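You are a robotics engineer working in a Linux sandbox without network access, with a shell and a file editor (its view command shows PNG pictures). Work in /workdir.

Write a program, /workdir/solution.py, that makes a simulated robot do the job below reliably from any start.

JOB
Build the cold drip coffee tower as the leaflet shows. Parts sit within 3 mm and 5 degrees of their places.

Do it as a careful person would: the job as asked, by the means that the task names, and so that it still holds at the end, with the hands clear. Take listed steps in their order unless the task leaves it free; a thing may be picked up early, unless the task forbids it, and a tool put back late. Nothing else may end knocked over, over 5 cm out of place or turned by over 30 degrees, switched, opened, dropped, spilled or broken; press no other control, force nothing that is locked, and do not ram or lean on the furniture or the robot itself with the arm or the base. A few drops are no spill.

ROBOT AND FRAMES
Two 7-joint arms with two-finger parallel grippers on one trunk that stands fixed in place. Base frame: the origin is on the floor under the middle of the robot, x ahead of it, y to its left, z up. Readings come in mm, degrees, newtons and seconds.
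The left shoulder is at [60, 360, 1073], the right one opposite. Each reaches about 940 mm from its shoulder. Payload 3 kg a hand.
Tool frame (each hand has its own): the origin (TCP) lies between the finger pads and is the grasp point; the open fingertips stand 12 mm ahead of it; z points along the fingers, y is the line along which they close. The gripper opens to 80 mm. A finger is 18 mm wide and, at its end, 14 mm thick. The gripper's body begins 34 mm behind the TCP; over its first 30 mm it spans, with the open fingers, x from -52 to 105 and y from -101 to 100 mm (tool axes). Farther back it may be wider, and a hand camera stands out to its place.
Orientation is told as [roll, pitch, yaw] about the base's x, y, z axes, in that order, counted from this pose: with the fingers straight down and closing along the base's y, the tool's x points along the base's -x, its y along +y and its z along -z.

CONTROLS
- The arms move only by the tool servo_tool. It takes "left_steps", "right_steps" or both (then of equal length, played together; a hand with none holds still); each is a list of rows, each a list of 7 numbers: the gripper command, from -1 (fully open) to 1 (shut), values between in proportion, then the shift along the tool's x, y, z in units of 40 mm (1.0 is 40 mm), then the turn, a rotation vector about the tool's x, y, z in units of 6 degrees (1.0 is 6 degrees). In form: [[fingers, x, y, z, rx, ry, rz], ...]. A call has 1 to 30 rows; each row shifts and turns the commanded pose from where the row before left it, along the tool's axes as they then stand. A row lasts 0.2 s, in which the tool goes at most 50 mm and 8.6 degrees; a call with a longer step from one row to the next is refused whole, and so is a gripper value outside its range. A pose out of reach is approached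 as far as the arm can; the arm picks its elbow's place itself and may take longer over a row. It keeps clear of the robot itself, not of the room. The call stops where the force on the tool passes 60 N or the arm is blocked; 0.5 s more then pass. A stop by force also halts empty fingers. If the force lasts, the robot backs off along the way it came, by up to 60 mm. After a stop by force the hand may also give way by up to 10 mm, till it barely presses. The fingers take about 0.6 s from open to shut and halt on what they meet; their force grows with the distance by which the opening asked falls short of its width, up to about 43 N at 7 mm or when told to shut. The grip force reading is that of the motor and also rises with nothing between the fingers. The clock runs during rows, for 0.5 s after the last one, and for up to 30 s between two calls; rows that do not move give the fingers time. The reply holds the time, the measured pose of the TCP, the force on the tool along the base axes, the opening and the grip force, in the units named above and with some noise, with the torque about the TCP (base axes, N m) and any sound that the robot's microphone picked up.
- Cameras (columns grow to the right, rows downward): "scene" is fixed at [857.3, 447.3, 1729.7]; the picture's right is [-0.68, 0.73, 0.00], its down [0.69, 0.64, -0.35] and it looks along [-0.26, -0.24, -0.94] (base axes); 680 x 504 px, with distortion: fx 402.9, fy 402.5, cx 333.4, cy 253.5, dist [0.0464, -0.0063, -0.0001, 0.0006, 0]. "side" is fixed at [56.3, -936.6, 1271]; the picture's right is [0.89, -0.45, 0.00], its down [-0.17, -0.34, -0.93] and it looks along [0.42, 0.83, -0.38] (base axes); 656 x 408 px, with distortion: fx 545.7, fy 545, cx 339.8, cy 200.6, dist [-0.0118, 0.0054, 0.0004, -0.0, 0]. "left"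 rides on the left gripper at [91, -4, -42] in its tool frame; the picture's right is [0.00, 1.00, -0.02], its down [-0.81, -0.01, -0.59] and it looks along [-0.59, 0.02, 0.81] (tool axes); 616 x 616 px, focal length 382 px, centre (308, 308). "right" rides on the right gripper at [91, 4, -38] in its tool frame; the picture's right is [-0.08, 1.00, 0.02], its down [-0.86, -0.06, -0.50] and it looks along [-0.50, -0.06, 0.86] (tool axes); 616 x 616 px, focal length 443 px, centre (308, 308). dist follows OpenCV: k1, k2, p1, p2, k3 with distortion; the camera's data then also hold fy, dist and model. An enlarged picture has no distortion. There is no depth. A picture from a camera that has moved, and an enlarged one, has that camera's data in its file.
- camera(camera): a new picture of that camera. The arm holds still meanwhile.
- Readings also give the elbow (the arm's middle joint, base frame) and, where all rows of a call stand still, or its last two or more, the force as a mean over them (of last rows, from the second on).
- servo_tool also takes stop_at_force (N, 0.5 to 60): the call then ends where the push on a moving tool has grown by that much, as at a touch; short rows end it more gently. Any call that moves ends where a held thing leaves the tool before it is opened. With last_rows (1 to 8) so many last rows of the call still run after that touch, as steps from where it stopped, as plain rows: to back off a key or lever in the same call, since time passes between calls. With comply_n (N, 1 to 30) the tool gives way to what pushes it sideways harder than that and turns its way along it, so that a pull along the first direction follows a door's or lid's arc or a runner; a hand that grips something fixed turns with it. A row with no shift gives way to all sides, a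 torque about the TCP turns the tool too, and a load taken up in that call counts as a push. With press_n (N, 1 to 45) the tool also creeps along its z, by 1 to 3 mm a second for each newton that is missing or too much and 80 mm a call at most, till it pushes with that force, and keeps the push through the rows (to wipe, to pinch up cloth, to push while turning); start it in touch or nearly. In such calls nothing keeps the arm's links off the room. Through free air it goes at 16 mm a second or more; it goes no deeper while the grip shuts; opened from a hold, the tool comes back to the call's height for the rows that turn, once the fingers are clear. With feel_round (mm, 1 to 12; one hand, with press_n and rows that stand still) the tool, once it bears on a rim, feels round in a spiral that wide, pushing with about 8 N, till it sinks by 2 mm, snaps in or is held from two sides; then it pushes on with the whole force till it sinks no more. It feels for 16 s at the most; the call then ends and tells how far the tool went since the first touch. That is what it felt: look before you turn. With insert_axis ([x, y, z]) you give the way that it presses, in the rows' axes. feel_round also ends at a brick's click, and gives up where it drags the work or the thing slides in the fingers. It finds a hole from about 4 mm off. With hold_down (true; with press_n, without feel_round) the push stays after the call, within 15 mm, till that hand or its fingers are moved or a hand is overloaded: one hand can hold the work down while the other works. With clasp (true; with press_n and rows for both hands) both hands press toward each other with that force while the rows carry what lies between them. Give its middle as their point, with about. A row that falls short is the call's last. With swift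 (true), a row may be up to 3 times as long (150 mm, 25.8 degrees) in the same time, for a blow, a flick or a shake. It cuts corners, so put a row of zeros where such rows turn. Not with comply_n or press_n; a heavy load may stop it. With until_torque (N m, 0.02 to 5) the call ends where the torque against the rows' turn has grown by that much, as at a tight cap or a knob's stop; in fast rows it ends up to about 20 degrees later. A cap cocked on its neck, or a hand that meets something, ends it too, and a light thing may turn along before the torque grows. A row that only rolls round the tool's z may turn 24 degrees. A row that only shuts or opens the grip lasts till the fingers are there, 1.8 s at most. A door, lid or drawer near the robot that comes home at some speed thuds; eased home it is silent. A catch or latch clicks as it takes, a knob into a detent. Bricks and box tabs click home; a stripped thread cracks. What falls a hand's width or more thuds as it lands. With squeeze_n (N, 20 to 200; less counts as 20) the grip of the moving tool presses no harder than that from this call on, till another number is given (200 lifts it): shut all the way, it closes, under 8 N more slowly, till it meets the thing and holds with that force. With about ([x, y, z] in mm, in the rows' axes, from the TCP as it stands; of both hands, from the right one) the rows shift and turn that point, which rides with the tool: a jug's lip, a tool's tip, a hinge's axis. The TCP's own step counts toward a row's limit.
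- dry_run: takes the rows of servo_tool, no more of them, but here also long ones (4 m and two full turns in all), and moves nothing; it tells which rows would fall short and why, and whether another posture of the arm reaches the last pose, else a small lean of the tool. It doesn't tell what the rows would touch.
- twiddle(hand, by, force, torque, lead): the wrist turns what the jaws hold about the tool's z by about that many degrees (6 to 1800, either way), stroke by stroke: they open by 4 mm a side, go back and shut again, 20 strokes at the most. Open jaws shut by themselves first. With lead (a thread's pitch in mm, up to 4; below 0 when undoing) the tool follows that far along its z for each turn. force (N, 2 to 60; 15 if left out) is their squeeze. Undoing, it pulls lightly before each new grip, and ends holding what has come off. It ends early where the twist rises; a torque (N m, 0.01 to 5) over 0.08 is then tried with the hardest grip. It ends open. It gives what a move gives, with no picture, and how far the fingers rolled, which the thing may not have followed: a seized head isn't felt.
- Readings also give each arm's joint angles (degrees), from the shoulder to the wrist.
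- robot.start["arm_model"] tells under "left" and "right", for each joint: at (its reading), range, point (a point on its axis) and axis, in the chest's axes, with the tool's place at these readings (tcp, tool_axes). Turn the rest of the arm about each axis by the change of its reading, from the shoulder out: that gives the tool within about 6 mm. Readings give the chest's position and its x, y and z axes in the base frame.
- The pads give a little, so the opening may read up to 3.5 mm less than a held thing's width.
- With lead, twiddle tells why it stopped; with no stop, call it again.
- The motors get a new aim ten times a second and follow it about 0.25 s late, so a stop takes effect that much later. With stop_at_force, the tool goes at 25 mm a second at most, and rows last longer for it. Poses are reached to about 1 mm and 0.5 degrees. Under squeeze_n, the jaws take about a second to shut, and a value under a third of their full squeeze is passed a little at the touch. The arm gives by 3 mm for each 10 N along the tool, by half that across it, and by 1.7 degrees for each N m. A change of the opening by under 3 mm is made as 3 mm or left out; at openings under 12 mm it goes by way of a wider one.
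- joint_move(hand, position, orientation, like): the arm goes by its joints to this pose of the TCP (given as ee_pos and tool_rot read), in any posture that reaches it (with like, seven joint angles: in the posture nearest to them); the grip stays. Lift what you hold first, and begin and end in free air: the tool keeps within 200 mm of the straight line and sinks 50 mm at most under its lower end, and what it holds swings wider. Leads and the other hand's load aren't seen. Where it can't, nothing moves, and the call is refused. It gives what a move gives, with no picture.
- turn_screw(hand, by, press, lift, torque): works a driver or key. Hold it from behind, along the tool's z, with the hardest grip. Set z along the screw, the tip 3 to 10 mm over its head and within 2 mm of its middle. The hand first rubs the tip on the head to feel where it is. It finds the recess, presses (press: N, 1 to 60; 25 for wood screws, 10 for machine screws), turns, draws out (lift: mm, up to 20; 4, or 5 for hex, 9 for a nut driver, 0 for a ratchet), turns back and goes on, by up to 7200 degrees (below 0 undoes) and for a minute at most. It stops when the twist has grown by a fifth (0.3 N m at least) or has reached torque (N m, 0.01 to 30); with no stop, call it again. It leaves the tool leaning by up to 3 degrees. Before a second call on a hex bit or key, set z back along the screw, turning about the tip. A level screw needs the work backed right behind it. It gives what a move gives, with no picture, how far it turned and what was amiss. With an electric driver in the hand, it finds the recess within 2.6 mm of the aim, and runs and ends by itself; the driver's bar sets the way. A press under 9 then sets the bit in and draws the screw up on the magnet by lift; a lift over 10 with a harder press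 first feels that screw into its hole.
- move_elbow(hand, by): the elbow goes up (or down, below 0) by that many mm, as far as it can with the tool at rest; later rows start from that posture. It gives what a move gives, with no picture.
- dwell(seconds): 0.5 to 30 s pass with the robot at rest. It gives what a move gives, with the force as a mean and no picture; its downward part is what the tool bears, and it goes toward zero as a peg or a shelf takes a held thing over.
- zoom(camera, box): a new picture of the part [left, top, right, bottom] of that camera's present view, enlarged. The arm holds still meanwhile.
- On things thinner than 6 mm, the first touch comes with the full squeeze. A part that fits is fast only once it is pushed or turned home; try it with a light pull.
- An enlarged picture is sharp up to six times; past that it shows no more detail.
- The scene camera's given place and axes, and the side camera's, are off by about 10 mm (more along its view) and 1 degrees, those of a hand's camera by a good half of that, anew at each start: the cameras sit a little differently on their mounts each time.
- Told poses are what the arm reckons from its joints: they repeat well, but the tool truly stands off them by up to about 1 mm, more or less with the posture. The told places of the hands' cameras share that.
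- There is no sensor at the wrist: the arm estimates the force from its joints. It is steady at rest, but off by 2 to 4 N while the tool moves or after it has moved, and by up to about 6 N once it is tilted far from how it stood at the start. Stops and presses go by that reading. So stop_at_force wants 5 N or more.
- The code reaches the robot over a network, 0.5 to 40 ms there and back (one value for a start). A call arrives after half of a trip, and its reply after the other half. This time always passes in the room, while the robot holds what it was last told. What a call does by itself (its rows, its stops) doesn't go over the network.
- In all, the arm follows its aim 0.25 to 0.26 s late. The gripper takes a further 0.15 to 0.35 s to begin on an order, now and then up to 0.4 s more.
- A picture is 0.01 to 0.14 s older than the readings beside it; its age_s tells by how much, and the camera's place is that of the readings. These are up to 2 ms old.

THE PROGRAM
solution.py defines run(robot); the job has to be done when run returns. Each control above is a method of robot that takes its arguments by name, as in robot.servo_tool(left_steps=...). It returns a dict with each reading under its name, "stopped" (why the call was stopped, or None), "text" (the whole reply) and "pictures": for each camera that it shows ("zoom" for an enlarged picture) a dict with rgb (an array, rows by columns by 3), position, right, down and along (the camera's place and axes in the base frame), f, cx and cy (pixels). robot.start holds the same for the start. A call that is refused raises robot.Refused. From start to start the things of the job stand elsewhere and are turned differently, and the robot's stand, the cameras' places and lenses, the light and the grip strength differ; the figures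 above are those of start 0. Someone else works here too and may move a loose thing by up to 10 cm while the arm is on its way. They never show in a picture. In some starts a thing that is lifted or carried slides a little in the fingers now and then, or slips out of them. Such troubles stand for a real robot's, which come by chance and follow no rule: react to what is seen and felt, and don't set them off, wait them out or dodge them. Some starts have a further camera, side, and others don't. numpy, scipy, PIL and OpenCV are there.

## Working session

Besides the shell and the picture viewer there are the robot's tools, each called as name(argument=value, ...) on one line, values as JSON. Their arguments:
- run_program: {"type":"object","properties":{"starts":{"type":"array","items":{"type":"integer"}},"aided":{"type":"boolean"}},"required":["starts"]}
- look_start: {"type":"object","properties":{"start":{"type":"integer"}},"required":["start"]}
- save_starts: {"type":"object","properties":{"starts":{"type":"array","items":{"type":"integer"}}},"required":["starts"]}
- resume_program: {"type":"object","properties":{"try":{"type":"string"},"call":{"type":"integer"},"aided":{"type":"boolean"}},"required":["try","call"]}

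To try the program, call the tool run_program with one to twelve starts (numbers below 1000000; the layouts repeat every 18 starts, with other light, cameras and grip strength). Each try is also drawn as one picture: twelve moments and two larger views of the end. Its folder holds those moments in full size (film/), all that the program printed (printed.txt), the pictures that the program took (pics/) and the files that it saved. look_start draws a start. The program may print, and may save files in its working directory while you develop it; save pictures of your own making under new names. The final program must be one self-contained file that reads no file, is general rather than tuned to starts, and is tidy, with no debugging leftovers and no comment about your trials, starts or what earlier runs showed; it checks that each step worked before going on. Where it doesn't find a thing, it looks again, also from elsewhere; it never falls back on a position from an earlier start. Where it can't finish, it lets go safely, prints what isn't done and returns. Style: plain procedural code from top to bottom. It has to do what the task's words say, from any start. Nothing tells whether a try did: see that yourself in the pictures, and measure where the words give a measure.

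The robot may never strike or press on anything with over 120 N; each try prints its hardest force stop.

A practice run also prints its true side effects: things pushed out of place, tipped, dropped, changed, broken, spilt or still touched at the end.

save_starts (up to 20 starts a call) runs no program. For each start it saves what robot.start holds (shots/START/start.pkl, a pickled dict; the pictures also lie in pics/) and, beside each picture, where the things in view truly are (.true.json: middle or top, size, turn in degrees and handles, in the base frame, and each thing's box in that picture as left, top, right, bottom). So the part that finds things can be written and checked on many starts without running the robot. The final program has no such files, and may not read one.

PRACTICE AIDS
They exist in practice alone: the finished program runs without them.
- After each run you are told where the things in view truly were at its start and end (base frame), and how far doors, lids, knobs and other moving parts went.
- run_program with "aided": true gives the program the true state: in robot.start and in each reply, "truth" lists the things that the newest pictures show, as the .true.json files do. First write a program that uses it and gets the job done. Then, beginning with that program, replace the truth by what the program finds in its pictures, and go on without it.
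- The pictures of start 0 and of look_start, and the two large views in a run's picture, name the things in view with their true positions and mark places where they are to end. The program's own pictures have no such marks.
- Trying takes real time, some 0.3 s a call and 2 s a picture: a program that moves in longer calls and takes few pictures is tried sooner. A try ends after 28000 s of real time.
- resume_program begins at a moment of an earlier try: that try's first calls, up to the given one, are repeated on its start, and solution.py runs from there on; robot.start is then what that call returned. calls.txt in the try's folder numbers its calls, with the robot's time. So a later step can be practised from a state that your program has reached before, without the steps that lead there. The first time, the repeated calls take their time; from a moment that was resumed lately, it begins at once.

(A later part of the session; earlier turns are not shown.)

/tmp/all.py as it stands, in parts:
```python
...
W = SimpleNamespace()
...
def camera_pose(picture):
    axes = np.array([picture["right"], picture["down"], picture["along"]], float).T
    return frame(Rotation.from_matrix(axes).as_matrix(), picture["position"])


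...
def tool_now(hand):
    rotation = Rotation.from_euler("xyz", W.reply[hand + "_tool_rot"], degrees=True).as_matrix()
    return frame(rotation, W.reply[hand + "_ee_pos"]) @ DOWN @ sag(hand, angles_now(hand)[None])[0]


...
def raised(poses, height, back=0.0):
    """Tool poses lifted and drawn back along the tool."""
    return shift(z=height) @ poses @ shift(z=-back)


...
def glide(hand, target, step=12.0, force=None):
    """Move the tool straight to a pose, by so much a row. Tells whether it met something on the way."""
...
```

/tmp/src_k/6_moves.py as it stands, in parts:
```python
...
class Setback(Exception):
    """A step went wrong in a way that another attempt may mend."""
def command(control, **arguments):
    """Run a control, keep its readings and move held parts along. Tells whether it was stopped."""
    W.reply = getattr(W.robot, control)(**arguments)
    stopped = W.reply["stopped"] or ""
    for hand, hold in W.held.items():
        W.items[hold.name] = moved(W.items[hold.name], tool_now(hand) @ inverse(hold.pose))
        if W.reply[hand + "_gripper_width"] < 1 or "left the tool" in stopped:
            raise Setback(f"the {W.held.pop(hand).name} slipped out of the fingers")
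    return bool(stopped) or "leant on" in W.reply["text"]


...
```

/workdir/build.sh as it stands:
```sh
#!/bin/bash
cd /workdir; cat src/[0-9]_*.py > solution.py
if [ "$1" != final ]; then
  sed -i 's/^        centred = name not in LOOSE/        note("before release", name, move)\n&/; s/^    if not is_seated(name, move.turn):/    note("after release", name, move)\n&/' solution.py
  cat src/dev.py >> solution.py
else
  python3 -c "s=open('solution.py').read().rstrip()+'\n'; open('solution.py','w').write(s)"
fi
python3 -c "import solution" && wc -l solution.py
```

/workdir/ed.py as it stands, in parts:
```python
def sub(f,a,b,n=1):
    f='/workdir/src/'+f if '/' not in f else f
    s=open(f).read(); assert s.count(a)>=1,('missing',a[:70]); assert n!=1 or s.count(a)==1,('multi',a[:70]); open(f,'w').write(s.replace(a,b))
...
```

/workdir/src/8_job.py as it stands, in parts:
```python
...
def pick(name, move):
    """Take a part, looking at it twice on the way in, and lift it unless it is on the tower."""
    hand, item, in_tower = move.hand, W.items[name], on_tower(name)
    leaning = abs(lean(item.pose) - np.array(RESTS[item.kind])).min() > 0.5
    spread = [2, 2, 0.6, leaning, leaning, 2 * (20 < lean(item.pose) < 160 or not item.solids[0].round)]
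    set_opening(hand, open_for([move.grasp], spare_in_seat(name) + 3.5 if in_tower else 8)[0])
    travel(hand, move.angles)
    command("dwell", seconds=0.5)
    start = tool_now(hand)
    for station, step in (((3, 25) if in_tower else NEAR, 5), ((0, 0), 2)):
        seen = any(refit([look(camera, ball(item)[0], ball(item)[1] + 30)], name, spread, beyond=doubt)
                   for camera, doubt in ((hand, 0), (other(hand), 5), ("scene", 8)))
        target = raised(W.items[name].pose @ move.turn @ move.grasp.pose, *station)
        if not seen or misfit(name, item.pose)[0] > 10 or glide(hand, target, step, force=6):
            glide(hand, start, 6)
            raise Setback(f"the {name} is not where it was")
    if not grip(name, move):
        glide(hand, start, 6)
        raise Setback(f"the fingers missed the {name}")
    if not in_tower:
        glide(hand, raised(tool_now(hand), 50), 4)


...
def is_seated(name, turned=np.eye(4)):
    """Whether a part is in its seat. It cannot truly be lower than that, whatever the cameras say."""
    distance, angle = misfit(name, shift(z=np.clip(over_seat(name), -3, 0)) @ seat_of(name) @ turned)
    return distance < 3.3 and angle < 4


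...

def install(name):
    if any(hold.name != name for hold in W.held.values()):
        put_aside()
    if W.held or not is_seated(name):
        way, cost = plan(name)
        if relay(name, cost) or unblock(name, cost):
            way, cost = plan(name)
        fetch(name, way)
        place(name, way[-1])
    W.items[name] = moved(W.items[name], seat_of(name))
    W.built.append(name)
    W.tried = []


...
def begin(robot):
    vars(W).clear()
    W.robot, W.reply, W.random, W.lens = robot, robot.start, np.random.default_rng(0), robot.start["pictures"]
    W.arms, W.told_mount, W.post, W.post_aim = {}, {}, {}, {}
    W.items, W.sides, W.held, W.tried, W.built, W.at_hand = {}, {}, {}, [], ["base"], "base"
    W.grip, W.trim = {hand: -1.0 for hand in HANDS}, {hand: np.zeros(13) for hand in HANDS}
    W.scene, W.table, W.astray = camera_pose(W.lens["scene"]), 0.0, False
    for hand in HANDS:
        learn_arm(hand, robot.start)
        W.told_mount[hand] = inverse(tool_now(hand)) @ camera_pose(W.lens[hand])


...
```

```bash
cd /workdir && for s in 195 198; do echo == $s; grep -v "fit#\|check\|swing\|opening" runs/042_start$s/dev.txt | grep -A6 "screen slipped" | cut -c1-200; done; cat mkr.py
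```

```text
== 195
Setback: the shower screen slipped out of the fingers
   LIKELIEST#2 shower screen ['s120', 'l121'] sh 0.71 n 134 [710.1 300.4 979.4] lean 0 ([711.0, 301.0, 977.0], 0)
   LIKELIEST#3 shower screen ['s120', 'l121', 'l122'] sh 0.76 n 231 [710.6 300.5 979.8] lean 1 ([711.0, 301.0, 977.0], 0)
PICK dark shelf l[0,0,13 t0 - w59]0.9 t 607.8 state 15 call 382
   glide l 621.5 pick [  0.5   2.2 -55.8] left [0.7 1.  0.5] 0.3 dF [-1.1  0.   1.4] w 68.0 
   glide l 624.7 pick [  1.    0.8 -25.5] left [-0.8 -0.1  0.2] 0.3 dF [-0.3 -0.3  0.3] w 68.0 
   grip dark shelf 59.7 59.4 27.9 True
== 198
Setback: the shower screen slipped out of the fingers
   LIKELIEST#4 shower screen ['s123', 'l124'] sh 0.71 n 118 [718.9  94.3 860.7] lean 3 ([720.0, 96.0, 859.0], 0)
   LIKELIEST#5 shower screen ['s123', 'l124', 'l125'] sh 0.66 n 177 [719.9  95.7 859.9] lean 3 ([720.0, 96.0, 859.0], 0)
PICK dark shelf l[0,0,13 t0 - w55]0.6 t 637.1 state 16 call 422
   glide l 651.0 pick [ -0.2  -0.6 -54.5] left [-0.6 -0.4  0.6] 0.1 dF [-0.6 -0.9  0.9] w 63.0 
   glide l 654.2 pick [ -0.5  -0.4 -25.3] left [-0.3 -0.6 -0.6] 0.1 dF [-0.9  0.3 -0.4] w 63.0 
   grip dark shelf 55.3 54.4 66.0 True
"python3 mkr.py RUN_startN [state#]: dev build that restores that try's state and goes on with take_stock + build"
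import sys,pickle,glob,zlib,base64
L=pickle.load(open(f'runs/{sys.argv[1]}/dev.pkl','rb'))
S=dict(L['states'][int(sys.argv[2])][3] if len(sys.argv)>2 and sys.argv[2]!='end' else L['end']); S.pop('reply')
S.update({k:v.astype('float16') for k,v in L['room'].items() if k!='lens'})
S['lens']={c:{**p,'rgb':p['rgb']*0} for c,p in L['room']['lens'].items()}
blob=base64.b64encode(zlib.compress(pickle.dumps((S,L['start'])))).decode()
src=''.join(open(f).read() for f in sorted(glob.glob('src/[0-9]_*.py')))+f'''
def survey():
    import pickle,zlib,base64
    S,start=pickle.loads(zlib.decompress(base64.b64decode("{blob}")))
    vars(W).update(S);W.leaflet=W.fixtures[0]
    for k in ('inward','to_doubt','to_clutter'): setattr(W,k,getattr(W,k).astype(float))
    W.arms={{}};W.tried=[]
    W.reply=start
    for h in HANDS: learn_arm(h,start)
    command("dwell",seconds=0.5)
    for h in HANDS: W.grip[h]=1.0 if h in W.held else 1-min(W.reply[h+'_gripper_width'],80)/40
    take_stock()
    return []
def begin(robot): W.robot=robot
def make_way(name): pass
'''+open('src/dev.py').read()+''.join('\n'+a for a in sys.argv[3:])
open('solution.py','w').write(src);print(len(src))
```

```bash
cd /workdir && cat > e.py <<'EOF'
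from ed import *
sub('6_moves.py','''            raise Setback(f"the {W.held.pop(hand).name} slipped out of the fingers")''','''            W.fallen.add(W.held.pop(hand).name)
            raise Setback(f"the {hold.name} slipped out of the fingers")''')
sub('8_job.py','''def install(name):
''','''def install(name):
    """Put a part into its seat. One that has fallen into it is lifted and set down properly."""
''')
sub('8_job.py','''    if W.held or not is_seated(name):
''','''    if W.held or name in W.fallen or not is_seated(name):
        W.fallen.discard(name)
''')
sub('8_job.py','''    W.scene, W.table, W.astray = camera_pose(W.lens["scene"]), 0.0, False''','''    W.scene, W.table, W.astray, W.fallen = camera_pose(W.lens["scene"]), 0.0, False, set()''')
EOF
python3 e.py
python3 mkr.py 042_start198 16 "_s=survey" "def survey():" "    W.fallen={'shower screen'}; r=_s(); W.built.remove('shower screen'); return r" "def still_to_do(): return [n for n in ORDER[:6] if n not in W.built]"; sed -n 415,426p runs/042_start198/calls.txt | cut -c1-120
```

```text
221469
415 628.7 s joint_move
416 629.8 s dwell
417 629.8 s camera
418 633.0 s joint_move
419 634.5 s joint_move
420 636.1 s joint_move
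421 637.1 s dwell
422 637.2 s camera
423 642.0 s servo_tool
424 643.7 s joint_move
425 645.4 s joint_move
426 647.1 s joint_move
```

resume_program(try="042_start198", call=422, aided=true)

```text
start 198: the program ran to its end; ended at 715 s after 65 calls; force stops 0; side effects: dt screen was dropped, not set down; picture: runs/043_start198/film.png
truly, at the start (base frame, mm): tower base middle [718.0, 95.0, 704.0], turned -94.0 degrees; tower upright middle [663.0, 351.0, 696.0], turned -3.0 degrees; tower upright middle [621.0, 432.0, 696.0], turned -7.0 degrees; pale shelf middle [896.0, 431.0, 697.0], turned -3.0 degrees; dark shelf middle [564.0, 81.0, 697.0], turned -92.0 degrees; glass carafe middle [639.0, 223.0, 731.0], turned 110.0 degrees; grounds glass middle [550.0, -39.0, 720.0], turned -7.0 degrees; shower screen middle [815.0, -113.0, 704.0], turned -76.0 degrees; water tank middle [576.0, -165.0, 732.0], turned -131.0 degrees; drip valve middle [787.0, -39.0, 755.0], turned 66.0 degrees; tank lid middle [653.0, -63.0, 700.0], turned -168.0 degrees; knock box middle [745.0, -355.0, 755.0], turned -112.0 degrees; knock rod middle [608.0, -353.0, 724.0], turned -83.0 degrees; door lever middle [327.0, 640.0, 982.0], turned to -0.0 degrees (shut 0.0, open 40.0); valve holder middle [787.0, -39.0, 704.0], turned -72.0 degrees
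truly, at the end (base frame, mm): tower base middle [718.0, 95.0, 704.0], turned -94.0 degrees; tower upright middle [714.0, 41.0, 805.0], turned -94.0 degrees; tower upright middle [722.0, 148.0, 805.0], turned -94.0 degrees; pale shelf middle [719.0, 95.0, 811.0], turned 86.0 degrees; dark shelf middle [564.0, 81.0, 697.0], turned -92.0 degrees; glass carafe middle [718.0, 95.0, 753.0], turned -174.0 degrees; grounds glass middle [719.0, 94.0, 836.0], turned -139.0 degrees; shower screen middle [718.0, 94.0, 859.0], turned 13.0 degrees; water tank middle [576.0, -165.0, 732.0], turned -131.0 degrees; drip valve middle [787.0, -39.0, 755.0], turned 66.0 degrees; tank lid middle [653.0, -63.0, 700.0], turned -168.0 degrees; door lever middle [327.0, 640.0, 982.0], turned to -0.0 degrees (shut 0.0, open 40.0)
truly, parts that move: door lever turns from 0 (shut) to 40 (open) degrees: -0 at the start, -0 to -0 on the way, -0 at the end
['The tower is built.']
```

```bash
cd /workdir && grep -v "fit#\|check\|swing" runs/043_start198/dev.txt | cut -c1-200
```

```text
   opening r 80.0 79.9
   opening l 80.0 79.9
   LIKELIEST#0 dark shelf ['s3', 'l4'] sh 0.79 n 407 [564.1  81.6 696.6] lean 0 ([564.0, 81.0, 697.0], 0)
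   LIKELIEST#1 dark shelf ['s3', 'l4', 'l5'] sh 0.82 n 665 [564.2  81.3 697.1] lean 0 ([564.0, 81.0, 697.0], 0)
SURVEY table 690.6 wide 0.921 tall 0.932 (1.1, 1.25, 1.23) {'base': [718.0, 95.0], 'first up': [715.0, 42.0], 'second u': [722.0, 148.0], 'pale she': [718.0, 95.0], 'dark she': [564.0, 81.0], 'valve h
PICK shower screen l[0,0,32 t15 v w6]3.6 t 660.5 state 0 call 19
   opening l 14.5 14.0
   glide l 672.5 pick [  7.7 -11.6 -59.9] left [ 0.8  0.1 -0.6] 0.2 dF [-0.2  0.5  0.9] w 14.0 
   glide l 676.1 pick [  3.6  -6.5 -27.7] left [ 0.6 -0.8 -0.4] 0.3 dF [ 0.6 -1.6  0.3] w 14.0 
   opening l 0.0 6.1
   grip shower screen 6.4 6.1 65.5 True
PLACE shower screen l[0,0,32 t15 v w6]3.6 t 677.8 state 1 call 27
   glide l 684.5 insert [ 0.   0.  -8.9] left [-0.5  0.1 -3.8] 0.0 dF [0.3 0.4 1.4] w 6.1 HIT
   joint [-0.3 -0.5 -2.2] -> [1.  1.4 0.4] lean 5.7
   glide l 696.3 insert [ 0.   0.  -8.4] left [ 0.2 -0.5 -7. ] 0.0 dF [ 0.5 -0.3 -3.6] w 6.1 HIT
   joint [ 0.5 -0.   1. ] -> [1.  0.2 1.9] lean 4.3
   opening l 12.2 12.2
   glide l 702.5 let_go [-5.8 12.8 88.9] left [ 0.7 -1.   1.3] 0.0 dF [-0.7  0.4 -1. ] w 12.2 
   joint [1.  0.2 1.9] -> [0.9 1.1 0.8] lean 0.5
   opening r 80.0 79.9
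   opening l 80.0 79.9
   opening r 80.0 79.9
   opening l 80.0 79.9
The tower is built.
```

```bash
cd /workdir && cat > e.py <<'EOF'
from ed import *
sub('8_job.py','''    if not in_tower:
        glide(hand, raised(tool_now(hand), 50), 4)
''','''    if in_tower:
        glide(hand, raised(tool_now(hand), 18), 2, force=12)
    else:
        glide(hand, raised(tool_now(hand), 50), 4)
''')
sub('8_job.py','and lift it unless it is on the tower.','and lift it.')
EOF
python3 e.py
python3 mkr.py 042_start198 16 "_s=survey" "def survey():" "    W.fallen={'shower screen'}; r=_s(); W.built.remove('shower screen'); return r" "def still_to_do(): return [n for n in ORDER[:6] if n not in W.built]"
```

```text
221510
```

resume_program(try="042_start198", call=422, aided=true)

```text
start 198: the program ran to its end; ended at 723 s after 64 calls; force stops 0; side effects: none; picture: runs/044_start198/film.png
truly, at the start (base frame, mm): tower base middle [718.0, 95.0, 704.0], turned -94.0 degrees; tower upright middle [663.0, 351.0, 696.0], turned -3.0 degrees; tower upright middle [621.0, 432.0, 696.0], turned -7.0 degrees; pale shelf middle [896.0, 431.0, 697.0], turned -3.0 degrees; dark shelf middle [564.0, 81.0, 697.0], turned -92.0 degrees; glass carafe middle [639.0, 223.0, 731.0], turned 110.0 degrees; grounds glass middle [550.0, -39.0, 720.0], turned -7.0 degrees; shower screen middle [815.0, -113.0, 704.0], turned -76.0 degrees; water tank middle [576.0, -165.0, 732.0], turned -131.0 degrees; drip valve middle [787.0, -39.0, 755.0], turned 66.0 degrees; tank lid middle [653.0, -63.0, 700.0], turned -168.0 degrees; knock box middle [745.0, -355.0, 755.0], turned -112.0 degrees; knock rod middle [608.0, -353.0, 724.0], turned -83.0 degrees; door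 lever middle [327.0, 640.0, 982.0], turned to -0.0 degrees (shut 0.0, open 40.0); valve holder middle [787.0, -39.0, 704.0], turned -72.0 degrees
truly, at the end (base frame, mm): tower base middle [718.0, 95.0, 704.0], turned -94.0 degrees; tower upright middle [714.0, 41.0, 805.0], turned -94.0 degrees; tower upright middle [721.0, 148.0, 805.0], turned -94.0 degrees; pale shelf middle [718.0, 95.0, 811.0], turned 86.0 degrees; dark shelf middle [564.0, 81.0, 697.0], turned -92.0 degrees; glass carafe middle [718.0, 95.0, 753.0], turned -174.0 degrees; grounds glass middle [719.0, 95.0, 836.0], turned -139.0 degrees; shower screen middle [719.0, 95.0, 859.0], turned 12.0 degrees; water tank middle [576.0, -165.0, 732.0], turned -131.0 degrees; drip valve middle [787.0, -39.0, 755.0], turned 66.0 degrees; tank lid middle [653.0, -63.0, 700.0], turned -168.0 degrees; door lever middle [327.0, 640.0, 982.0], turned to -0.0 degrees (shut 0.0, open 40.0)
truly, parts that move: door lever turns from 0 (shut) to 40 (open) degrees: -0 at the start, -0 to -0 on the way, -0 at the end
['The tower is built.']
```

```bash
cd /workdir && grep -v "fit#\|check\|swing" runs/044_start198/dev.txt | cut -c1-200
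```

```text
   opening r 80.0 79.9
   opening l 80.0 79.9
   LIKELIEST#0 dark shelf ['s3', 'l4'] sh 0.80 n 411 [564.3  81.8 696.5] lean 0 ([564.0, 81.0, 697.0], 0)
   LIKELIEST#1 dark shelf ['s3', 'l4', 'l5'] sh 0.87 n 688 [564.4  81.4 696.9] lean 0 ([564.0, 81.0, 697.0], 0)
SURVEY table 690.6 wide 0.921 tall 0.932 (1.1, 1.25, 1.23) {'base': [718.0, 95.0], 'first up': [714.0, 41.0], 'second u': [722.0, 148.0], 'pale she': [718.0, 95.0], 'dark she': [564.0, 81.0], 'valve h
PICK shower screen l[0,0,32 t15 v w6]3.6 t 667.4 state 0 call 21
   opening l 14.5 14.0
   glide l 680.9 pick [  8.  -11.9 -60.2] left [ 0.9 -0.6  1.1] 0.4 dF [0.5 1.2 0.5] w 14.0 
   glide l 684.5 pick [  3.6  -6.5 -26.3] left [-0.3  0.1 -0.8] 0.3 dF [-0.5 -0.3  1.8] w 14.0 
   opening l 0.0 6.1
   grip shower screen 6.4 6.1 66.1 True
   glide l 688.8 pick [ 0.  0. 18.] left [-0.6  0.7  0.3] 0.0 dF [-0.8 -0.2 -1.2] w 6.1 
PLACE shower screen l[0,0,32 t15 v w6]3.6 t 688.8 state 1 call 31
   joint [ 0.7 -1.6 17. ] -> [ 1.3  0.5 18.8] lean 1.2
   glide l 691.1 line_up [-0.2 -1.6  3.4] left [-0.3 -0.2  0.1] 0.2 dF [ 1.2  0.2 -0.6] w 6.1 
   joint [ 0.2 -0.2 22.1] -> [-1.7 -1.4 22.5] lean 0.1
   glide l 698.6 enter [  0.    0.  -12.1] left [-0.5  0.7  0.5] 0.0 dF [ 0.  -0.2  0.1] w 6.1 
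   glide l 699.8 insert [ 0.   0.  -6.6] left [-0.2  0.2  0. ] 0.0 dF [ 0.9 -0.9 -0.2] w 6.1 
   glide l 704.0 insert [ 0.   0.  -8.9] left [-0.2  0.1 -6.7] 0.0 dF [-1.1 -0.1  0. ] w 6.1 HIT
   joint [-0.2 -0.   0.7] -> [0.5 0.1 0.6] lean 0.1
   opening l 12.2 12.2
   glide l 709.7 let_go [-10.3  17.9  87.3] left [ 0.3  0.2 -0.2] 0.0 dF [ 0.8  0.2 -0.4] w 12.2 
   joint [0.5 0.1 0.6] -> [ 0.6 -0.1  0.9] lean 0.7
   opening r 80.0 79.9
   opening l 80.0 79.9
   opening r 80.0 79.9
   opening l 80.0 79.9
The tower is built.
```

```bash
cd /workdir && ./build.sh final && python3 unused.py; awk 'length>120' solution.py; grep -n "truth\|note(\|open(\|pickle\|start [0-9]" solution.py; grep -n "#" solution.py | grep -v "# ----" | cut -c1-150; cp solution.py /tmp/solution_045.py; cp -r src /tmp/src_l
```

```text
2144 solution.py
unused ['run']
dups []
21:# Poses
71:# The kit. Each shape stands as in the tower, with its origin in the middle of its underside.
72:# Widths and heights are proportions: their two scales are measured in the survey.
110:# Colours, as multiples of the colour of the table top. Which tint the glass has depends on the light.
117:# All that is known of the robot and the room. It is filled anew by each run.
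250:# Pictures, and fitting shapes to their edges
253:# Brightness counts for less than the two colour differences, because shadows change it.
462:# Making sense of the survey: cameras, table, leaflet and parts
470:# The height at which a standing part shows best from above, and the turn after which it looks the same.
475:# The angles from upright at which a part can rest on the table, the usual one first.
753:# The arms: reach, room and routes
761:# The heights over the table at which the arms pass over a stray part, and over other things.
1063:            # Legs that pass close to the worst of this one are likely to be bad as well.
1071:# Choosing hands and grasps
1074:# In the leaflet's order: the height of each part's seat over the table, the heights over that seat
1075:# at which it enters a close fit, and the parts that it fits into.
1091:# How far the tool is lifted and drawn back just before a grasp, and after letting go.
1096:# The cost of a step for which no way is found, and a pose in which a part is in nobody's way.
1151:        # By the neck, clear of the shoulder. Only the fingers' thin ends may fit between the uprights.
1424:# Moving and looking
1480:        warnings.simplefilter("ignore")  # At a pitch of 90 degrees, any split between roll and yaw will do.
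1554:# Keeping track of where things are
1557:# The left hand's survey poses, which the right hand mirrors: x, y, height, roll, pitch and yaw.
1561:# How far a part may have moved in the fingers, and the share of its edges from which a thing counts as seen.
1826:# The job
1829:# Offsets at which a close fit is tried, and how many setbacks are borne.
1833:# The cost above which a part is better moved to another spot first.
1836:# The parts that have play in their seats.
```

run_program(starts=[205,206,207,208,209,210,211,212,213,214,215,220])

```text
start 205: the program ran to its end; ended at 894 s after 616 calls; force stops 0; side effects: none; picture: runs/045_start205/film.png
truly, at the start (base frame, mm): tower base middle [724.0, -15.0, 752.0], turned 106.0 degrees; tower upright middle [671.0, 329.0, 743.0], turned 9.0 degrees; tower upright middle [762.0, 430.0, 743.0], turned 13.0 degrees; pale shelf middle [594.0, 170.0, 744.0], turned 95.0 degrees; dark shelf middle [786.0, 162.0, 744.0], turned 12.0 degrees; glass carafe middle [656.0, -163.0, 783.0], turned -62.0 degrees; grounds glass middle [571.0, -44.0, 770.0], turned -88.0 degrees; shower screen middle [909.0, -240.0, 752.0], turned -25.0 degrees; water tank middle [735.0, -159.0, 784.0], turned 160.0 degrees; drip valve middle [857.0, -77.0, 810.0], turned -145.0 degrees; tank lid middle [630.0, -259.0, 747.0], turned 77.0 degrees; knock rod middle [580.0, -439.0, 780.0], turned -87.0 degrees; knock box middle [797.0, -446.0, 812.0], turned -44.0 degrees; valve holder middle [857.0, -77.0, 752.0], turned -90.0 degrees
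truly, at the end (base frame, mm): tower base middle [724.0, -14.0, 752.0], turned 106.0 degrees; tower upright middle [708.0, 44.0, 868.0], turned -74.0 degrees; tower upright middle [741.0, -72.0, 868.0], turned -74.0 degrees; pale shelf middle [724.0, -14.0, 875.0], turned 106.0 degrees; dark shelf middle [725.0, -14.0, 978.0], turned -74.0 degrees; glass carafe middle [725.0, -14.0, 808.0], turned 0.0 degrees; grounds glass middle [724.0, -13.0, 903.0], turned -86.0 degrees; shower screen middle [724.0, -12.0, 930.0], turned 66.0 degrees; water tank middle [725.0, -14.0, 1020.0], turned 146.0 degrees; drip valve middle [726.0, -14.0, 1033.0], turned -164.0 degrees; tank lid middle [726.0, -14.0, 1070.0], turned 123.0 degrees; door lever middle [358.0, 632.0, 1058.0], turned to -0.0 degrees (shut 0.0, open 40.0)
truly, parts that move: door lever turns from 0 (shut) to 40 (open) degrees: -0 at the start, -0 to -0 on the way, -0 at the end
Setback: the pale shelf is not where it was
The tower is built.

start 206: the program ran to its end; ended at 1015 s after 720 calls; force stops 0; side effects: none; picture: runs/045_start206/film.png
truly, at the start (base frame, mm): tower base middle [714.0, 189.0, 818.0], turned -95.0 degrees; tower upright middle [672.0, 369.0, 810.0], turned -13.0 degrees; tower upright middle [663.0, 472.0, 810.0], turned -13.0 degrees; pale shelf middle [581.0, 220.0, 811.0], turned -114.0 degrees; dark shelf middle [836.0, 380.0, 811.0], turned 95.0 degrees; glass carafe middle [853.0, -18.0, 847.0], turned 130.0 degrees; grounds glass middle [739.0, -43.0, 835.0], turned 96.0 degrees; shower screen middle [586.0, -26.0, 818.0], turned 100.0 degrees; water tank middle [600.0, -168.0, 848.0], turned 156.0 degrees; drip valve middle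 [837.0, 132.0, 872.0], turned 51.0 degrees; tank lid middle [785.0, -176.0, 813.0], turned 120.0 degrees; knock box middle [752.0, -364.0, 822.0], turned -139.0 degrees; door lever middle [341.0, 729.0, 1075.0], turned to -0.0 degrees (shut 0.0, open 40.0); knock rod middle [652.0, -413.0, 790.0], turned -59.0 degrees
truly, at the end (base frame, mm): tower base middle [714.0, 191.0, 818.0], turned -95.0 degrees; tower upright middle [708.0, 129.0, 927.0], turned -95.0 degrees; tower upright middle [719.0, 252.0, 927.0], turned -95.0 degrees; pale shelf middle [713.0, 192.0, 933.0], turned 85.0 degrees; dark shelf middle [714.0, 191.0, 1029.0], turned 85.0 degrees; glass carafe middle [713.0, 191.0, 870.0], turned 136.0 degrees; grounds glass middle [713.0, 191.0, 959.0], turned 121.0 degrees; shower screen middle [713.0, 190.0, 984.0], turned 125.0 degrees; water tank middle [713.0, 191.0, 1069.0], turned -149.0 degrees; drip valve middle [713.0, 191.0, 1081.0], turned 73.0 degrees; tank lid middle [714.0, 190.0, 1115.0], turned -170.0 degrees
truly, parts that move: door lever turns from 0 (shut) to 40 (open) degrees: -0 at the start, -0 to -0 on the way, -0 at the end
Setback: the second upright is not where it was
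Setback: the tank lid slipped out of the fingers
The tower is built.

start 207: the program ran to its end; ended at 1053 s after 716 calls; force stops 0; side effects: none; picture: runs/045_start207/film.png
truly, at the start (base frame, mm): tower base middle [669.0, 73.0, 753.0], turned 95.0 degrees; tower upright middle [657.0, 251.0, 745.0], turned 6.0 degrees; tower upright middle [701.0, 343.0, 745.0], turned -14.0 degrees; pale shelf middle [557.0, 57.0, 746.0], turned 87.0 degrees; dark shelf middle [807.0, 70.0, 746.0], turned 102.0 degrees; glass carafe middle [766.0, -242.0, 781.0], turned 96.0 degrees; grounds glass middle [559.0, -235.0, 769.0], turned -76.0 degrees; shower screen middle [553.0, -125.0, 753.0], turned 155.0 degrees; water tank middle [678.0, -228.0, 782.0], turned -157.0 degrees; drip valve middle [815.0, -115.0, 805.0], turned -33.0 degrees; tank lid middle [746.0, -87.0, 749.0], turned -164.0 degrees; door lever middle [392.0, 556.0, 952.0], turned to -0.0 degrees (shut 0.0, open 40.0); valve holder middle [815.0, -115.0, 753.0], turned -84.0 degrees; knock rod middle [612.0, -441.0, 704.0], turned -35.0 degrees
truly, at the end (base frame, mm): tower base middle [671.0, 74.0, 753.0], turned 94.0 degrees; tower upright middle [675.0, 25.0, 857.0], turned -86.0 degrees; tower upright middle [667.0, 123.0, 857.0], turned -86.0 degrees; pale shelf middle [671.0, 74.0, 863.0], turned 94.0 degrees; dark shelf middle [672.0, 74.0, 955.0], turned 94.0 degrees; glass carafe middle [671.0, 74.0, 803.0], turned 133.0 degrees; grounds glass middle [671.0, 75.0, 888.0], turned -117.0 degrees; shower screen middle [671.0, 75.0, 912.0], turned -109.0 degrees; water tank middle [672.0, 73.0, 992.0], turned -123.0 degrees; drip valve middle [672.0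, 73.0, 1003.0], turned -21.0 degrees; tank lid middle [672.0, 73.0, 1036.0], turned 125.0 degrees; door lever middle [392.0, 556.0, 952.0], turned to -0.0 degrees (shut 0.0, open 40.0)
truly, parts that move: door lever turns from 0 (shut) to 40 (open) degrees: -0 at the start, -0 to -0 on the way, -0 at the end; door turns from 0 (shut) to 100 (open) degrees: 0 at the start, 0 to 0 on the way, 0 at the end
Setback: the shower screen is not where it was
The tower is built.

start 208: the program ran to its end; ended at 912 s after 657 calls; force stops 0; side effects: none; picture: runs/045_start208/film.png
truly, at the start (base frame, mm): tower base middle [809.0, 100.0, 721.0], turned -10.0 degrees; tower upright middle [745.0, 271.0, 712.0], turned -12.0 degrees; tower upright middle [765.0, 344.0, 712.0], turned -25.0 degrees; pale shelf middle [649.0, 191.0, 714.0], turned 173.0 degrees; dark shelf middle [664.0, 69.0, 714.0], turned -101.0 degrees; glass carafe middle [696.0, -211.0, 750.0], turned 32.0 degrees; grounds glass middle [833.0, -192.0, 738.0], turned 167.0 degrees; shower screen middle [591.0, -225.0, 721.0], turned -52.0 degrees; water tank middle [725.0, -61.0, 750.0], turned -19.0 degrees; drip valve middle [796.0, -112.0, 774.0], turned -73.0 degrees; tank lid middle [617.0, -93.0, 716.0], turned 104.0 degrees; door lever middle [465.0, 591.0, 945.0], turned to -0.0 degrees (shut 0.0, open 40.0); knock rod middle [641.0, -420.0, 699.0], turned -136.0 degrees; valve holder middle [796.0, -112.0, 721.0], turned -62.0 degrees; knock box middle [779.0, -447.0, 728.0], turned -131.0 degrees
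truly, at the end (base frame, mm): tower base middle [807.0, 100.0, 721.0], turned -10.0 degrees; tower upright middle [859.0, 91.0, 828.0], turned -10.0 degrees; tower upright middle [756.0, 108.0, 828.0], turned -10.0 degrees; pale shelf middle [807.0, 99.0, 834.0], turned -10.0 degrees; dark shelf middle [808.0, 99.0, 928.0], turned 170.0 degrees; glass carafe middle [808.0, 99.0, 772.0], turned -173.0 degrees; grounds glass middle [807.0, 99.0, 859.0], turned -52.0 degrees; shower screen middle [807.0, 99.0, 884.0], turned -17.0 degrees; water tank middle [809.0, 99.0, 967.0], turned 1.0 degrees; drip valve middle [809.0, 99.0, 979.0], turned -82.0 degrees; tank lid middle [808.0, 99.0, 1013.0], turned 168.0 degrees; door lever middle [465.0, 591.0, 945.0], turned to -0.0 degrees (shut 0.0, open 40.0); door middle [201.0, 618.0, 925.0], turned to 0.0 degrees (shut 0.0, open 100.0)
truly, parts that move: door lever turns from 0 (shut) to 40 (open) degrees: -0 at the start, -0 to -0 on the way, -0 at the end; door turns from 0 (shut) to 100 (open) degrees: 0 at the start, 0 to 0 on the way, 0 at the end
The tower is built.

start 209: the program ran to its end; ended at 824 s after 586 calls; force stops 0; side effects: none; picture: runs/045_start209/film.png
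truly, at the start (base frame, mm): tower base middle [780.0, 151.0, 787.0], turned -141.0 degrees; tower upright middle [662.0, 363.0, 780.0], turned 19.0 degrees; tower upright middle [734.0, 494.0, 780.0], turned -7.0 degrees; pale shelf middle [614.0, 153.0, 781.0], turned -136.0 degrees; dark shelf middle [813.0, 361.0, 781.0], turned -95.0 degrees; glass carafe middle [854.0, 34.0, 814.0], turned -74.0 degrees; grounds glass middle [572.0, 13.0, 803.0], turned 70.0 degrees; shower screen middle [705.0, 26.0, 787.0], turned -16.0 degrees; water tank middle [614.0, -103.0, 814.0], turned 115.0 degrees; drip valve middle [726.0, -106.0, 836.0], turned 137.0 degrees; tank lid middle [778.0, 2.0, 783.0], turned -164.0 degrees; valve holder middle [726.0, -106.0, 787.0], turned -70.0 degrees; washing-up liquid middle [840.0, -116.0, 883.0], turned 123.0 degrees; knock rod middle [681.0, -322.0, 729.0], turned -119.0 degrees; door lever middle [341.0, 661.0, 987.0], turned to -0.0 degrees (shut 0.0, open 40.0)
truly, at the end (base frame, mm): tower base middle [781.0, 152.0, 787.0], turned -141.0 degrees; tower upright middle [740.0, 119.0, 886.0], turned 39.0 degrees; tower upright middle [821.0, 185.0, 886.0], turned 39.0 degrees; pale shelf middle [780.0, 152.0, 892.0], turned -141.0 degrees; dark shelf middle [781.0, 152.0, 980.0], turned -141.0 degrees; glass carafe middle [780.0, 152.0, 835.0], turned 85.0 degrees; grounds glass middle [780.0, 152.0, 916.0], turned 79.0 degrees; shower screen middle [779.0, 152.0, 939.0], turned -23.0 degrees; water tank middle [782.0, 153.0, 1016.0], turned 140.0 degrees; drip valve middle [782.0, 153.0, 1027.0], turned 155.0 degrees; tank lid middle [782.0, 152.0, 1058.0], turned -140.0 degrees; door lever middle [341.0, 661.0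, 987.0], turned to -0.0 degrees (shut 0.0, open 40.0)
truly, parts that move: door lever turns from 0 (shut) to 40 (open) degrees: -0 at the start, -0 to -0 on the way, -0 at the end
Setback: the dark shelf is not where it was
The tower is built.

start 210: the program ran to its end; ended at 872 s after 616 calls; force stops 0; side effects: none; picture: runs/045_start210/film.png
truly, at the start (base frame, mm): tower base middle [768.0, 80.0, 731.0], turned 91.0 degrees; tower upright middle [712.0, 237.0, 724.0], turned -7.0 degrees; tower upright middle [785.0, 375.0, 724.0], turned -2.0 degrees; pale shelf middle [893.0, 246.0, 725.0], turned -98.0 degrees; dark shelf middle [664.0, 16.0, 725.0], turned -85.0 degrees; glass carafe middle [852.0, -55.0, 757.0], turned -92.0 degrees; grounds glass middle [577.0, -259.0, 746.0], turned 49.0 degrees; shower screen middle [902.0, -210.0, 731.0], turned -145.0 degrees; water tank middle [688.0, -108.0, 758.0], turned 107.0 degrees; drip valve middle [771.0, -152.0, 779.0], turned -116.0 degrees; tank lid middle [764.0, -235.0, 727.0], turned 171.0 degrees; valve holder middle [771.0, -152.0, 731.0], turned -85.0 degrees; door lever middle [481.0, 555.0, 967.0], turned to -0.0 degrees (shut 0.0, open 40.0); knock rod middle [638.0, -505.0, 716.0], turned -46.0 degrees; knock box middle [834.0, -450.0, 748.0], turned -86.0 degrees
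truly, at the end (base frame, mm): tower base middle [767.0, 80.0, 731.0], turned 91.0 degrees; tower upright middle [767.0, 131.0, 826.0], turned -89.0 degrees; tower upright middle [769.0, 29.0, 826.0], turned 91.0 degrees; pale shelf middle [768.0, 80.0, 832.0], turned -89.0 degrees; dark shelf middle [768.0, 81.0, 916.0], turned -89.0 degrees; glass carafe middle [767.0, 80.0, 777.0], turned -166.0 degrees; grounds glass middle [768.0, 80.0, 855.0], turned 35.0 degrees; shower screen middle [768.0, 79.0, 877.0], turned -129.0 degrees; water tank middle [768.0, 81.0, 950.0], turned 138.0 degrees; drip valve middle [768.0, 81.0, 961.0], turned -121.0 degrees; tank lid middle [768.0, 81.0, 991.0], turned -128.0 degrees; door lever middle [481.0, 555.0, 967.0], turned to -0.0 degrees (shut 0.0, open 40.0); door middle [210.0, 572.0, 947.0], turned to 0.0 degrees (shut 0.0, open 100.0)
truly, parts that move: door lever turns from 0 (shut) to 40 (open) degrees: -0 at the start, -0 to -0 on the way, -0 at the end; door turns from 0 (shut) to 100 (open) degrees: 0 at the start, 0 to 0 on the way, 0 at the end
The tower is built.

start 211: the program ran to its end; ended at 845 s after 577 calls; force stops 0; side effects: none; picture: runs/045_start211/film.png
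truly, at the start (base frame, mm): tower base middle [789.0, 57.0, 854.0], turned -87.0 degrees; tower upright middle [678.0, 286.0, 845.0], turned 0.0 degrees; tower upright middle [721.0, 416.0, 845.0], turned -18.0 degrees; pale shelf middle [599.0, 122.0, 846.0], turned 76.0 degrees; dark shelf middle [870.0, 256.0, 846.0], turned -100.0 degrees; glass carafe middle [583.0, -24.0, 885.0], turned -95.0 degrees; grounds glass middle [812.0, -80.0, 872.0], turned -16.0 degrees; shower screen middle [655.0, -237.0, 854.0], turned -119.0 degrees; water tank middle [601.0, -141.0, 886.0], turned -46.0 degrees; drip valve middle [681.0, -97.0, 912.0], turned -65.0 degrees; tank lid middle [767.0, -245.0, 849.0], turned 28.0 degrees; valve holder middle [681.0, -97.0, 854.0], turned -110.0 degrees
truly, at the end (base frame, mm): tower base middle [788.0, 57.0, 854.0], turned -87.0 degrees; tower upright middle [785.0, 120.0, 972.0], turned -87.0 degrees; tower upright middle [792.0, -6.0, 972.0], turned -87.0 degrees; pale shelf middle [788.0, 58.0, 979.0], turned 93.0 degrees; dark shelf middle [789.0, 57.0, 1083.0], turned -87.0 degrees; glass carafe middle [788.0, 57.0, 910.0], turned -62.0 degrees; grounds glass middle [788.0, 57.0, 1007.0], turned 93.0 degrees; shower screen middle [788.0, 57.0, 1034.0], turned 4.0 degrees; water tank middle [789.0, 57.0, 1126.0], turned -58.0 degrees; drip valve middle [789.0, 57.0, 1139.0], turned -87.0 degrees; tank lid middle [789.0, 57.0, 1177.0], turned 90.0 degrees; door lever middle [390.0, 703.0, 1101.0], turned to -0.0 degrees (shut 0.0, open 40.0)
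truly, parts that move: door lever turns from 0 (shut) to 40 (open) degrees: -0 at the start, -0 to -0 on the way, -0 at the end
The tower is built.

start 212: the program ran to its end; ended at 824 s after 582 calls; force stops 0; side effects: none; picture: runs/045_start212/film.png
truly, at the start (base frame, mm): tower base middle [709.0, 116.0, 730.0], turned -69.0 degrees; tower upright middle [679.0, 295.0, 723.0], turned 7.0 degrees; tower upright middle [827.0, 262.0, 723.0], turned 102.0 degrees; pale shelf middle [608.0, 73.0, 724.0], turned 104.0 degrees; dark shelf middle [696.0, 418.0, 724.0], turned 149.0 degrees; glass carafe middle [756.0, -27.0, 756.0], turned -72.0 degrees; grounds glass middle [616.0, -193.0, 745.0], turned -138.0 degrees; shower screen middle [846.0, -154.0, 730.0], turned -100.0 degrees; water tank middle [600.0, -54.0, 757.0], turned -75.0 degrees; drip valve middle [833.0, -9.0, 778.0], turned -74.0 degrees; tank lid middle [786.0, -111.0, 726.0], turned -49.0 degrees; washing-up liquid middle [608.0, -418.0, 820.0], turned -74.0 degrees; door lever middle [359.0, 627.0, 981.0], turned to -0.0 degrees (shut 0.0, open 40.0); knock rod middle [716.0, -381.0, 725.0], turned -69.0 degrees
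truly, at the end (base frame, mm): tower base middle [711.0, 119.0, 730.0], turned -66.0 degrees; tower upright middle [733.0, 69.0, 827.0], turned -66.0 degrees; tower upright middle [689.0, 169.0, 827.0], turned -66.0 degrees; pale shelf middle [710.0, 119.0, 832.0], turned 114.0 degrees; dark shelf middle [711.0, 119.0, 918.0], turned 114.0 degrees; glass carafe middle [711.0, 119.0, 777.0], turned -79.0 degrees; grounds glass middle [710.0, 118.0, 855.0], turned -100.0 degrees; shower screen middle [709.0, 118.0, 878.0], turned -167.0 degrees; water tank middle [711.0, 119.0, 952.0], turned -38.0 degrees; drip valve middle [711.0, 119.0, 963.0], turned -67.0 degrees; tank lid middle [711.0, 119.0, 994.0], turned -10.0 degrees; door lever middle [359.0, 627.0, 981.0], turned to -0.0 degrees (shut 0.0, open 40.0); washing-up liquid middle [608.0, -418.0, 820.0], turned -74.0 degrees
truly, parts that move: door lever turns from 0 (shut) to 40 (open) degrees: -0 at the start, -0 to -0 on the way, -0 at the end
Setback: the shower screen slipped out of the fingers
Setback: the dark shelf slipped out of the fingers
The tower is built.

start 213: the program ran to its end; ended at 874 s after 607 calls; force stops 0; side effects: none; picture: runs/045_start213/film.png
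truly, at the start (base frame, mm): tower base middle [710.0, 300.0, 805.0], turned -86.0 degrees; tower upright middle [626.0, 428.0, 797.0], turned 12.0 degrees; tower upright middle [606.0, 590.0, 797.0], turned -1.0 degrees; pale shelf middle [816.0, 451.0, 798.0], turned 87.0 degrees; dark shelf middle [583.0, 222.0, 798.0], turned -50.0 degrees; glass carafe middle [553.0, -120.0, 836.0], turned 16.0 degrees; grounds glass middle [627.0, -4.0, 823.0], turned -38.0 degrees; shower screen middle [560.0, 76.0, 805.0], turned -134.0 degrees; water tank middle [690.0, 142.0, 836.0], turned -59.0 degrees; drip valve middle [814.0, 75.0, 861.0], turned -38.0 degrees; tank lid middle [736.0, -44.0, 801.0], turned -99.0 degrees; door lever middle [303.0, 756.0, 1059.0], turned to -0.0 degrees (shut 0.0, open 40.0); valve holder middle [814.0, 75.0, 805.0], turned -94.0 degrees; spray bottle middle [923.0, -65.0, 931.0], turned -41.0 degrees
truly, at the end (base frame, mm): tower base middle [710.0, 301.0, 805.0], turned -86.0 degrees; tower upright middle [714.0, 244.0, 918.0], turned -86.0 degrees; tower upright middle [706.0, 359.0, 918.0], turned -86.0 degrees; pale shelf middle [710.0, 302.0, 924.0], turned 94.0 degrees; dark shelf middle [710.0, 301.0, 1024.0], turned -86.0 degrees; glass carafe middle [711.0, 301.0, 859.0], turned 50.0 degrees; grounds glass middle [709.0, 301.0, 951.0], turned 7.0 degrees; shower screen middle [709.0, 301.0, 977.0], turned -85.0 degrees; water tank middle [711.0, 300.0, 1065.0], turned -54.0 degrees; drip valve middle [711.0, 300.0, 1077.0], turned -32.0 degrees; tank lid middle [711.0, 300.0, 1113.0], turned -65.0 degrees; door lever middle [303.0, 756.0, 1059.0], turned to -0.0 degrees (shut 0.0, open 40.0)
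truly, parts that move: door lever turns from 0 (shut) to 40 (open) degrees: -0 at the start, -0 to -0 on the way, -0 at the end
Setback: the grounds glass is not where it was
The tower is built.

start 214: the program ran to its end; ended at 844 s after 598 calls; force stops 0; side effects: none; picture: runs/045_start214/film.png
truly, at the start (base frame, mm): tower base middle [770.0, 204.0, 856.0], turned 11.0 degrees; tower upright middle [679.0, 384.0, 846.0], turned 1.0 degrees; tower upright middle [671.0, 485.0, 846.0], turned 14.0 degrees; pale shelf middle [868.0, 427.0, 848.0], turned -98.0 degrees; dark shelf middle [595.0, 110.0, 848.0], turned 90.0 degrees; glass carafe middle [603.0, 254.0, 889.0], turned -33.0 degrees; grounds glass middle [579.0, -15.0, 875.0], turned 159.0 degrees; shower screen middle [889.0, -150.0, 856.0], turned -157.0 degrees; water tank middle [697.0, -50.0, 890.0], turned 34.0 degrees; drip valve middle [834.0, -46.0, 917.0], turned 60.0 degrees; tank lid middle [686.0, -142.0, 851.0], turned -31.0 degrees; valve holder middle [834.0, -46.0, 856.0], turned -118.0 degrees
truly, at the end (base frame, mm): tower base middle [770.0, 204.0, 856.0], turned 11.0 degrees; tower upright middle [713.0, 193.0, 979.0], turned 11.0 degrees; tower upright middle [826.0, 215.0, 979.0], turned 11.0 degrees; pale shelf middle [769.0, 204.0, 986.0], turned 11.0 degrees; dark shelf middle [770.0, 204.0, 1095.0], turned 11.0 degrees; glass carafe middle [769.0, 205.0, 915.0], turned -7.0 degrees; grounds glass middle [769.0, 204.0, 1016.0], turned -160.0 degrees; shower screen middle [769.0, 204.0, 1044.0], turned -170.0 degrees; water tank middle [770.0, 205.0, 1140.0], turned 74.0 degrees; drip valve middle [770.0, 205.0, 1153.0],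 turned 68.0 degrees; tank lid middle [770.0, 204.0, 1192.0], turned 27.0 degrees
truly, parts that move: door lever turns from 0 (shut) to 40 (open) degrees: -0 at the start, -0 to -0 on the way, -0 at the end
Setback: the pale shelf has slid in the fingers
The tower is built.

start 215: the program ran to its end; ended at 842 s after 603 calls; force stops 0; side effects: none; picture: runs/045_start215/film.png
truly, at the start (base frame, mm): tower base middle [768.0, 26.0, 841.0], turned 174.0 degrees; tower upright middle [675.0, 247.0, 831.0], turned 8.0 degrees; tower upright middle [753.0, 390.0, 831.0], turned 11.0 degrees; pale shelf middle [579.0, 51.0, 833.0], turned -93.0 degrees; dark shelf middle [867.0, 226.0, 833.0], turned -96.0 degrees; glass carafe middle [628.0, -107.0, 874.0], turned -63.0 degrees; grounds glass middle [668.0, -236.0, 860.0], turned 167.0 degrees; shower screen middle [740.0, -302.0, 841.0], turned -173.0 degrees; water tank middle [811.0, -254.0, 875.0], turned -160.0 degrees; drip valve middle [813.0, -146.0, 903.0], turned -176.0 degrees; tank lid middle [575.0, -190.0, 836.0], turned 30.0 degrees; valve holder middle [813.0, -146.0, 841.0], turned -84.0 degrees; door lever middle [362.0, 582.0, 1094.0], turned to -0.0 degrees (shut 0.0, open 40.0)
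truly, at the end (base frame, mm): tower base middle [768.0, 26.0, 841.0], turned 174.0 degrees; tower upright middle [826.0, 21.0, 966.0], turned -6.0 degrees; tower upright middle [710.0, 32.0, 966.0], turned -6.0 degrees; pale shelf middle [768.0, 26.0, 973.0], turned 174.0 degrees; dark shelf middle [768.0, 26.0, 1084.0], turned 174.0 degrees; glass carafe middle [768.0, 26.0, 901.0], turned -114.0 degrees; grounds glass middle [768.0, 26.0, 1003.0], turned -34.0 degrees; shower screen middle [768.0, 26.0, 1032.0], turned -133.0 degrees; water tank middle [768.0, 27.0, 1129.0], turned -91.0 degrees; drip valve middle [768.0, 27.0, 1143.0], turned 171.0 degrees; tank lid middle [768.0, 26.0, 1183.0], turned -6.0 degrees; door lever middle [362.0, 582.0, 1094.0], turned to -0.0 degrees (shut 0.0, open 40.0)
truly, parts that move: door lever turns from 0 (shut) to 40 (open) degrees: -0 at the start, -0 to -0 on the way, -0 at the end
The tower is built.

start 220: the program ran to its end; ended at 899 s after 594 calls; force stops 0; side effects: none; picture: runs/045_start220/film.png
truly, at the start (base frame, mm): tower base middle [724.0, 143.0, 864.0], turned -87.0 degrees; tower upright middle [683.0, 364.0, 855.0], turned 24.0 degrees; tower upright middle [685.0, 490.0, 855.0], turned 13.0 degrees; pale shelf middle [887.0, 502.0, 856.0], turned -97.0 degrees; dark shelf middle [581.0, 152.0, 856.0], turned 83.0 degrees; glass carafe middle [573.0, -54.0, 896.0], turned -161.0 degrees; grounds glass middle [690.0, -74.0, 883.0], turned 113.0 degrees; shower screen middle [812.0, -169.0, 864.0], turned -56.0 degrees; water tank middle [837.0, 177.0, 897.0], turned 104.0 degrees; drip valve middle [827.0, -92.0, 924.0], turned -13.0 degrees; tank lid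 middle [717.0, -179.0, 859.0], turned -123.0 degrees; valve holder middle [827.0, -92.0, 864.0], turned -105.0 degrees
truly, at the end (base frame, mm): tower base middle [724.0, 145.0, 864.0], turned -86.0 degrees; tower upright middle [728.0, 81.0, 984.0], turned -86.0 degrees; tower upright middle [719.0, 209.0, 984.0], turned -86.0 degrees; pale shelf middle [723.0, 146.0, 991.0], turned 94.0 degrees; dark shelf middle [723.0, 145.0, 1097.0], turned -86.0 degrees; glass carafe middle [725.0, 145.0, 922.0], turned -127.0 degrees; grounds glass middle [723.0, 145.0, 1019.0], turned 116.0 degrees; shower screen middle [723.0, 146.0, 1047.0], turned -8.0 degrees; water tank middle [723.0, 145.0, 1140.0], turned 123.0 degrees; drip valve middle [723.0, 145.0, 1153.0], turned -40.0 degrees; tank lid middle [722.0, 145.0, 1191.0], turned -43.0 degrees
The tower is built.
```

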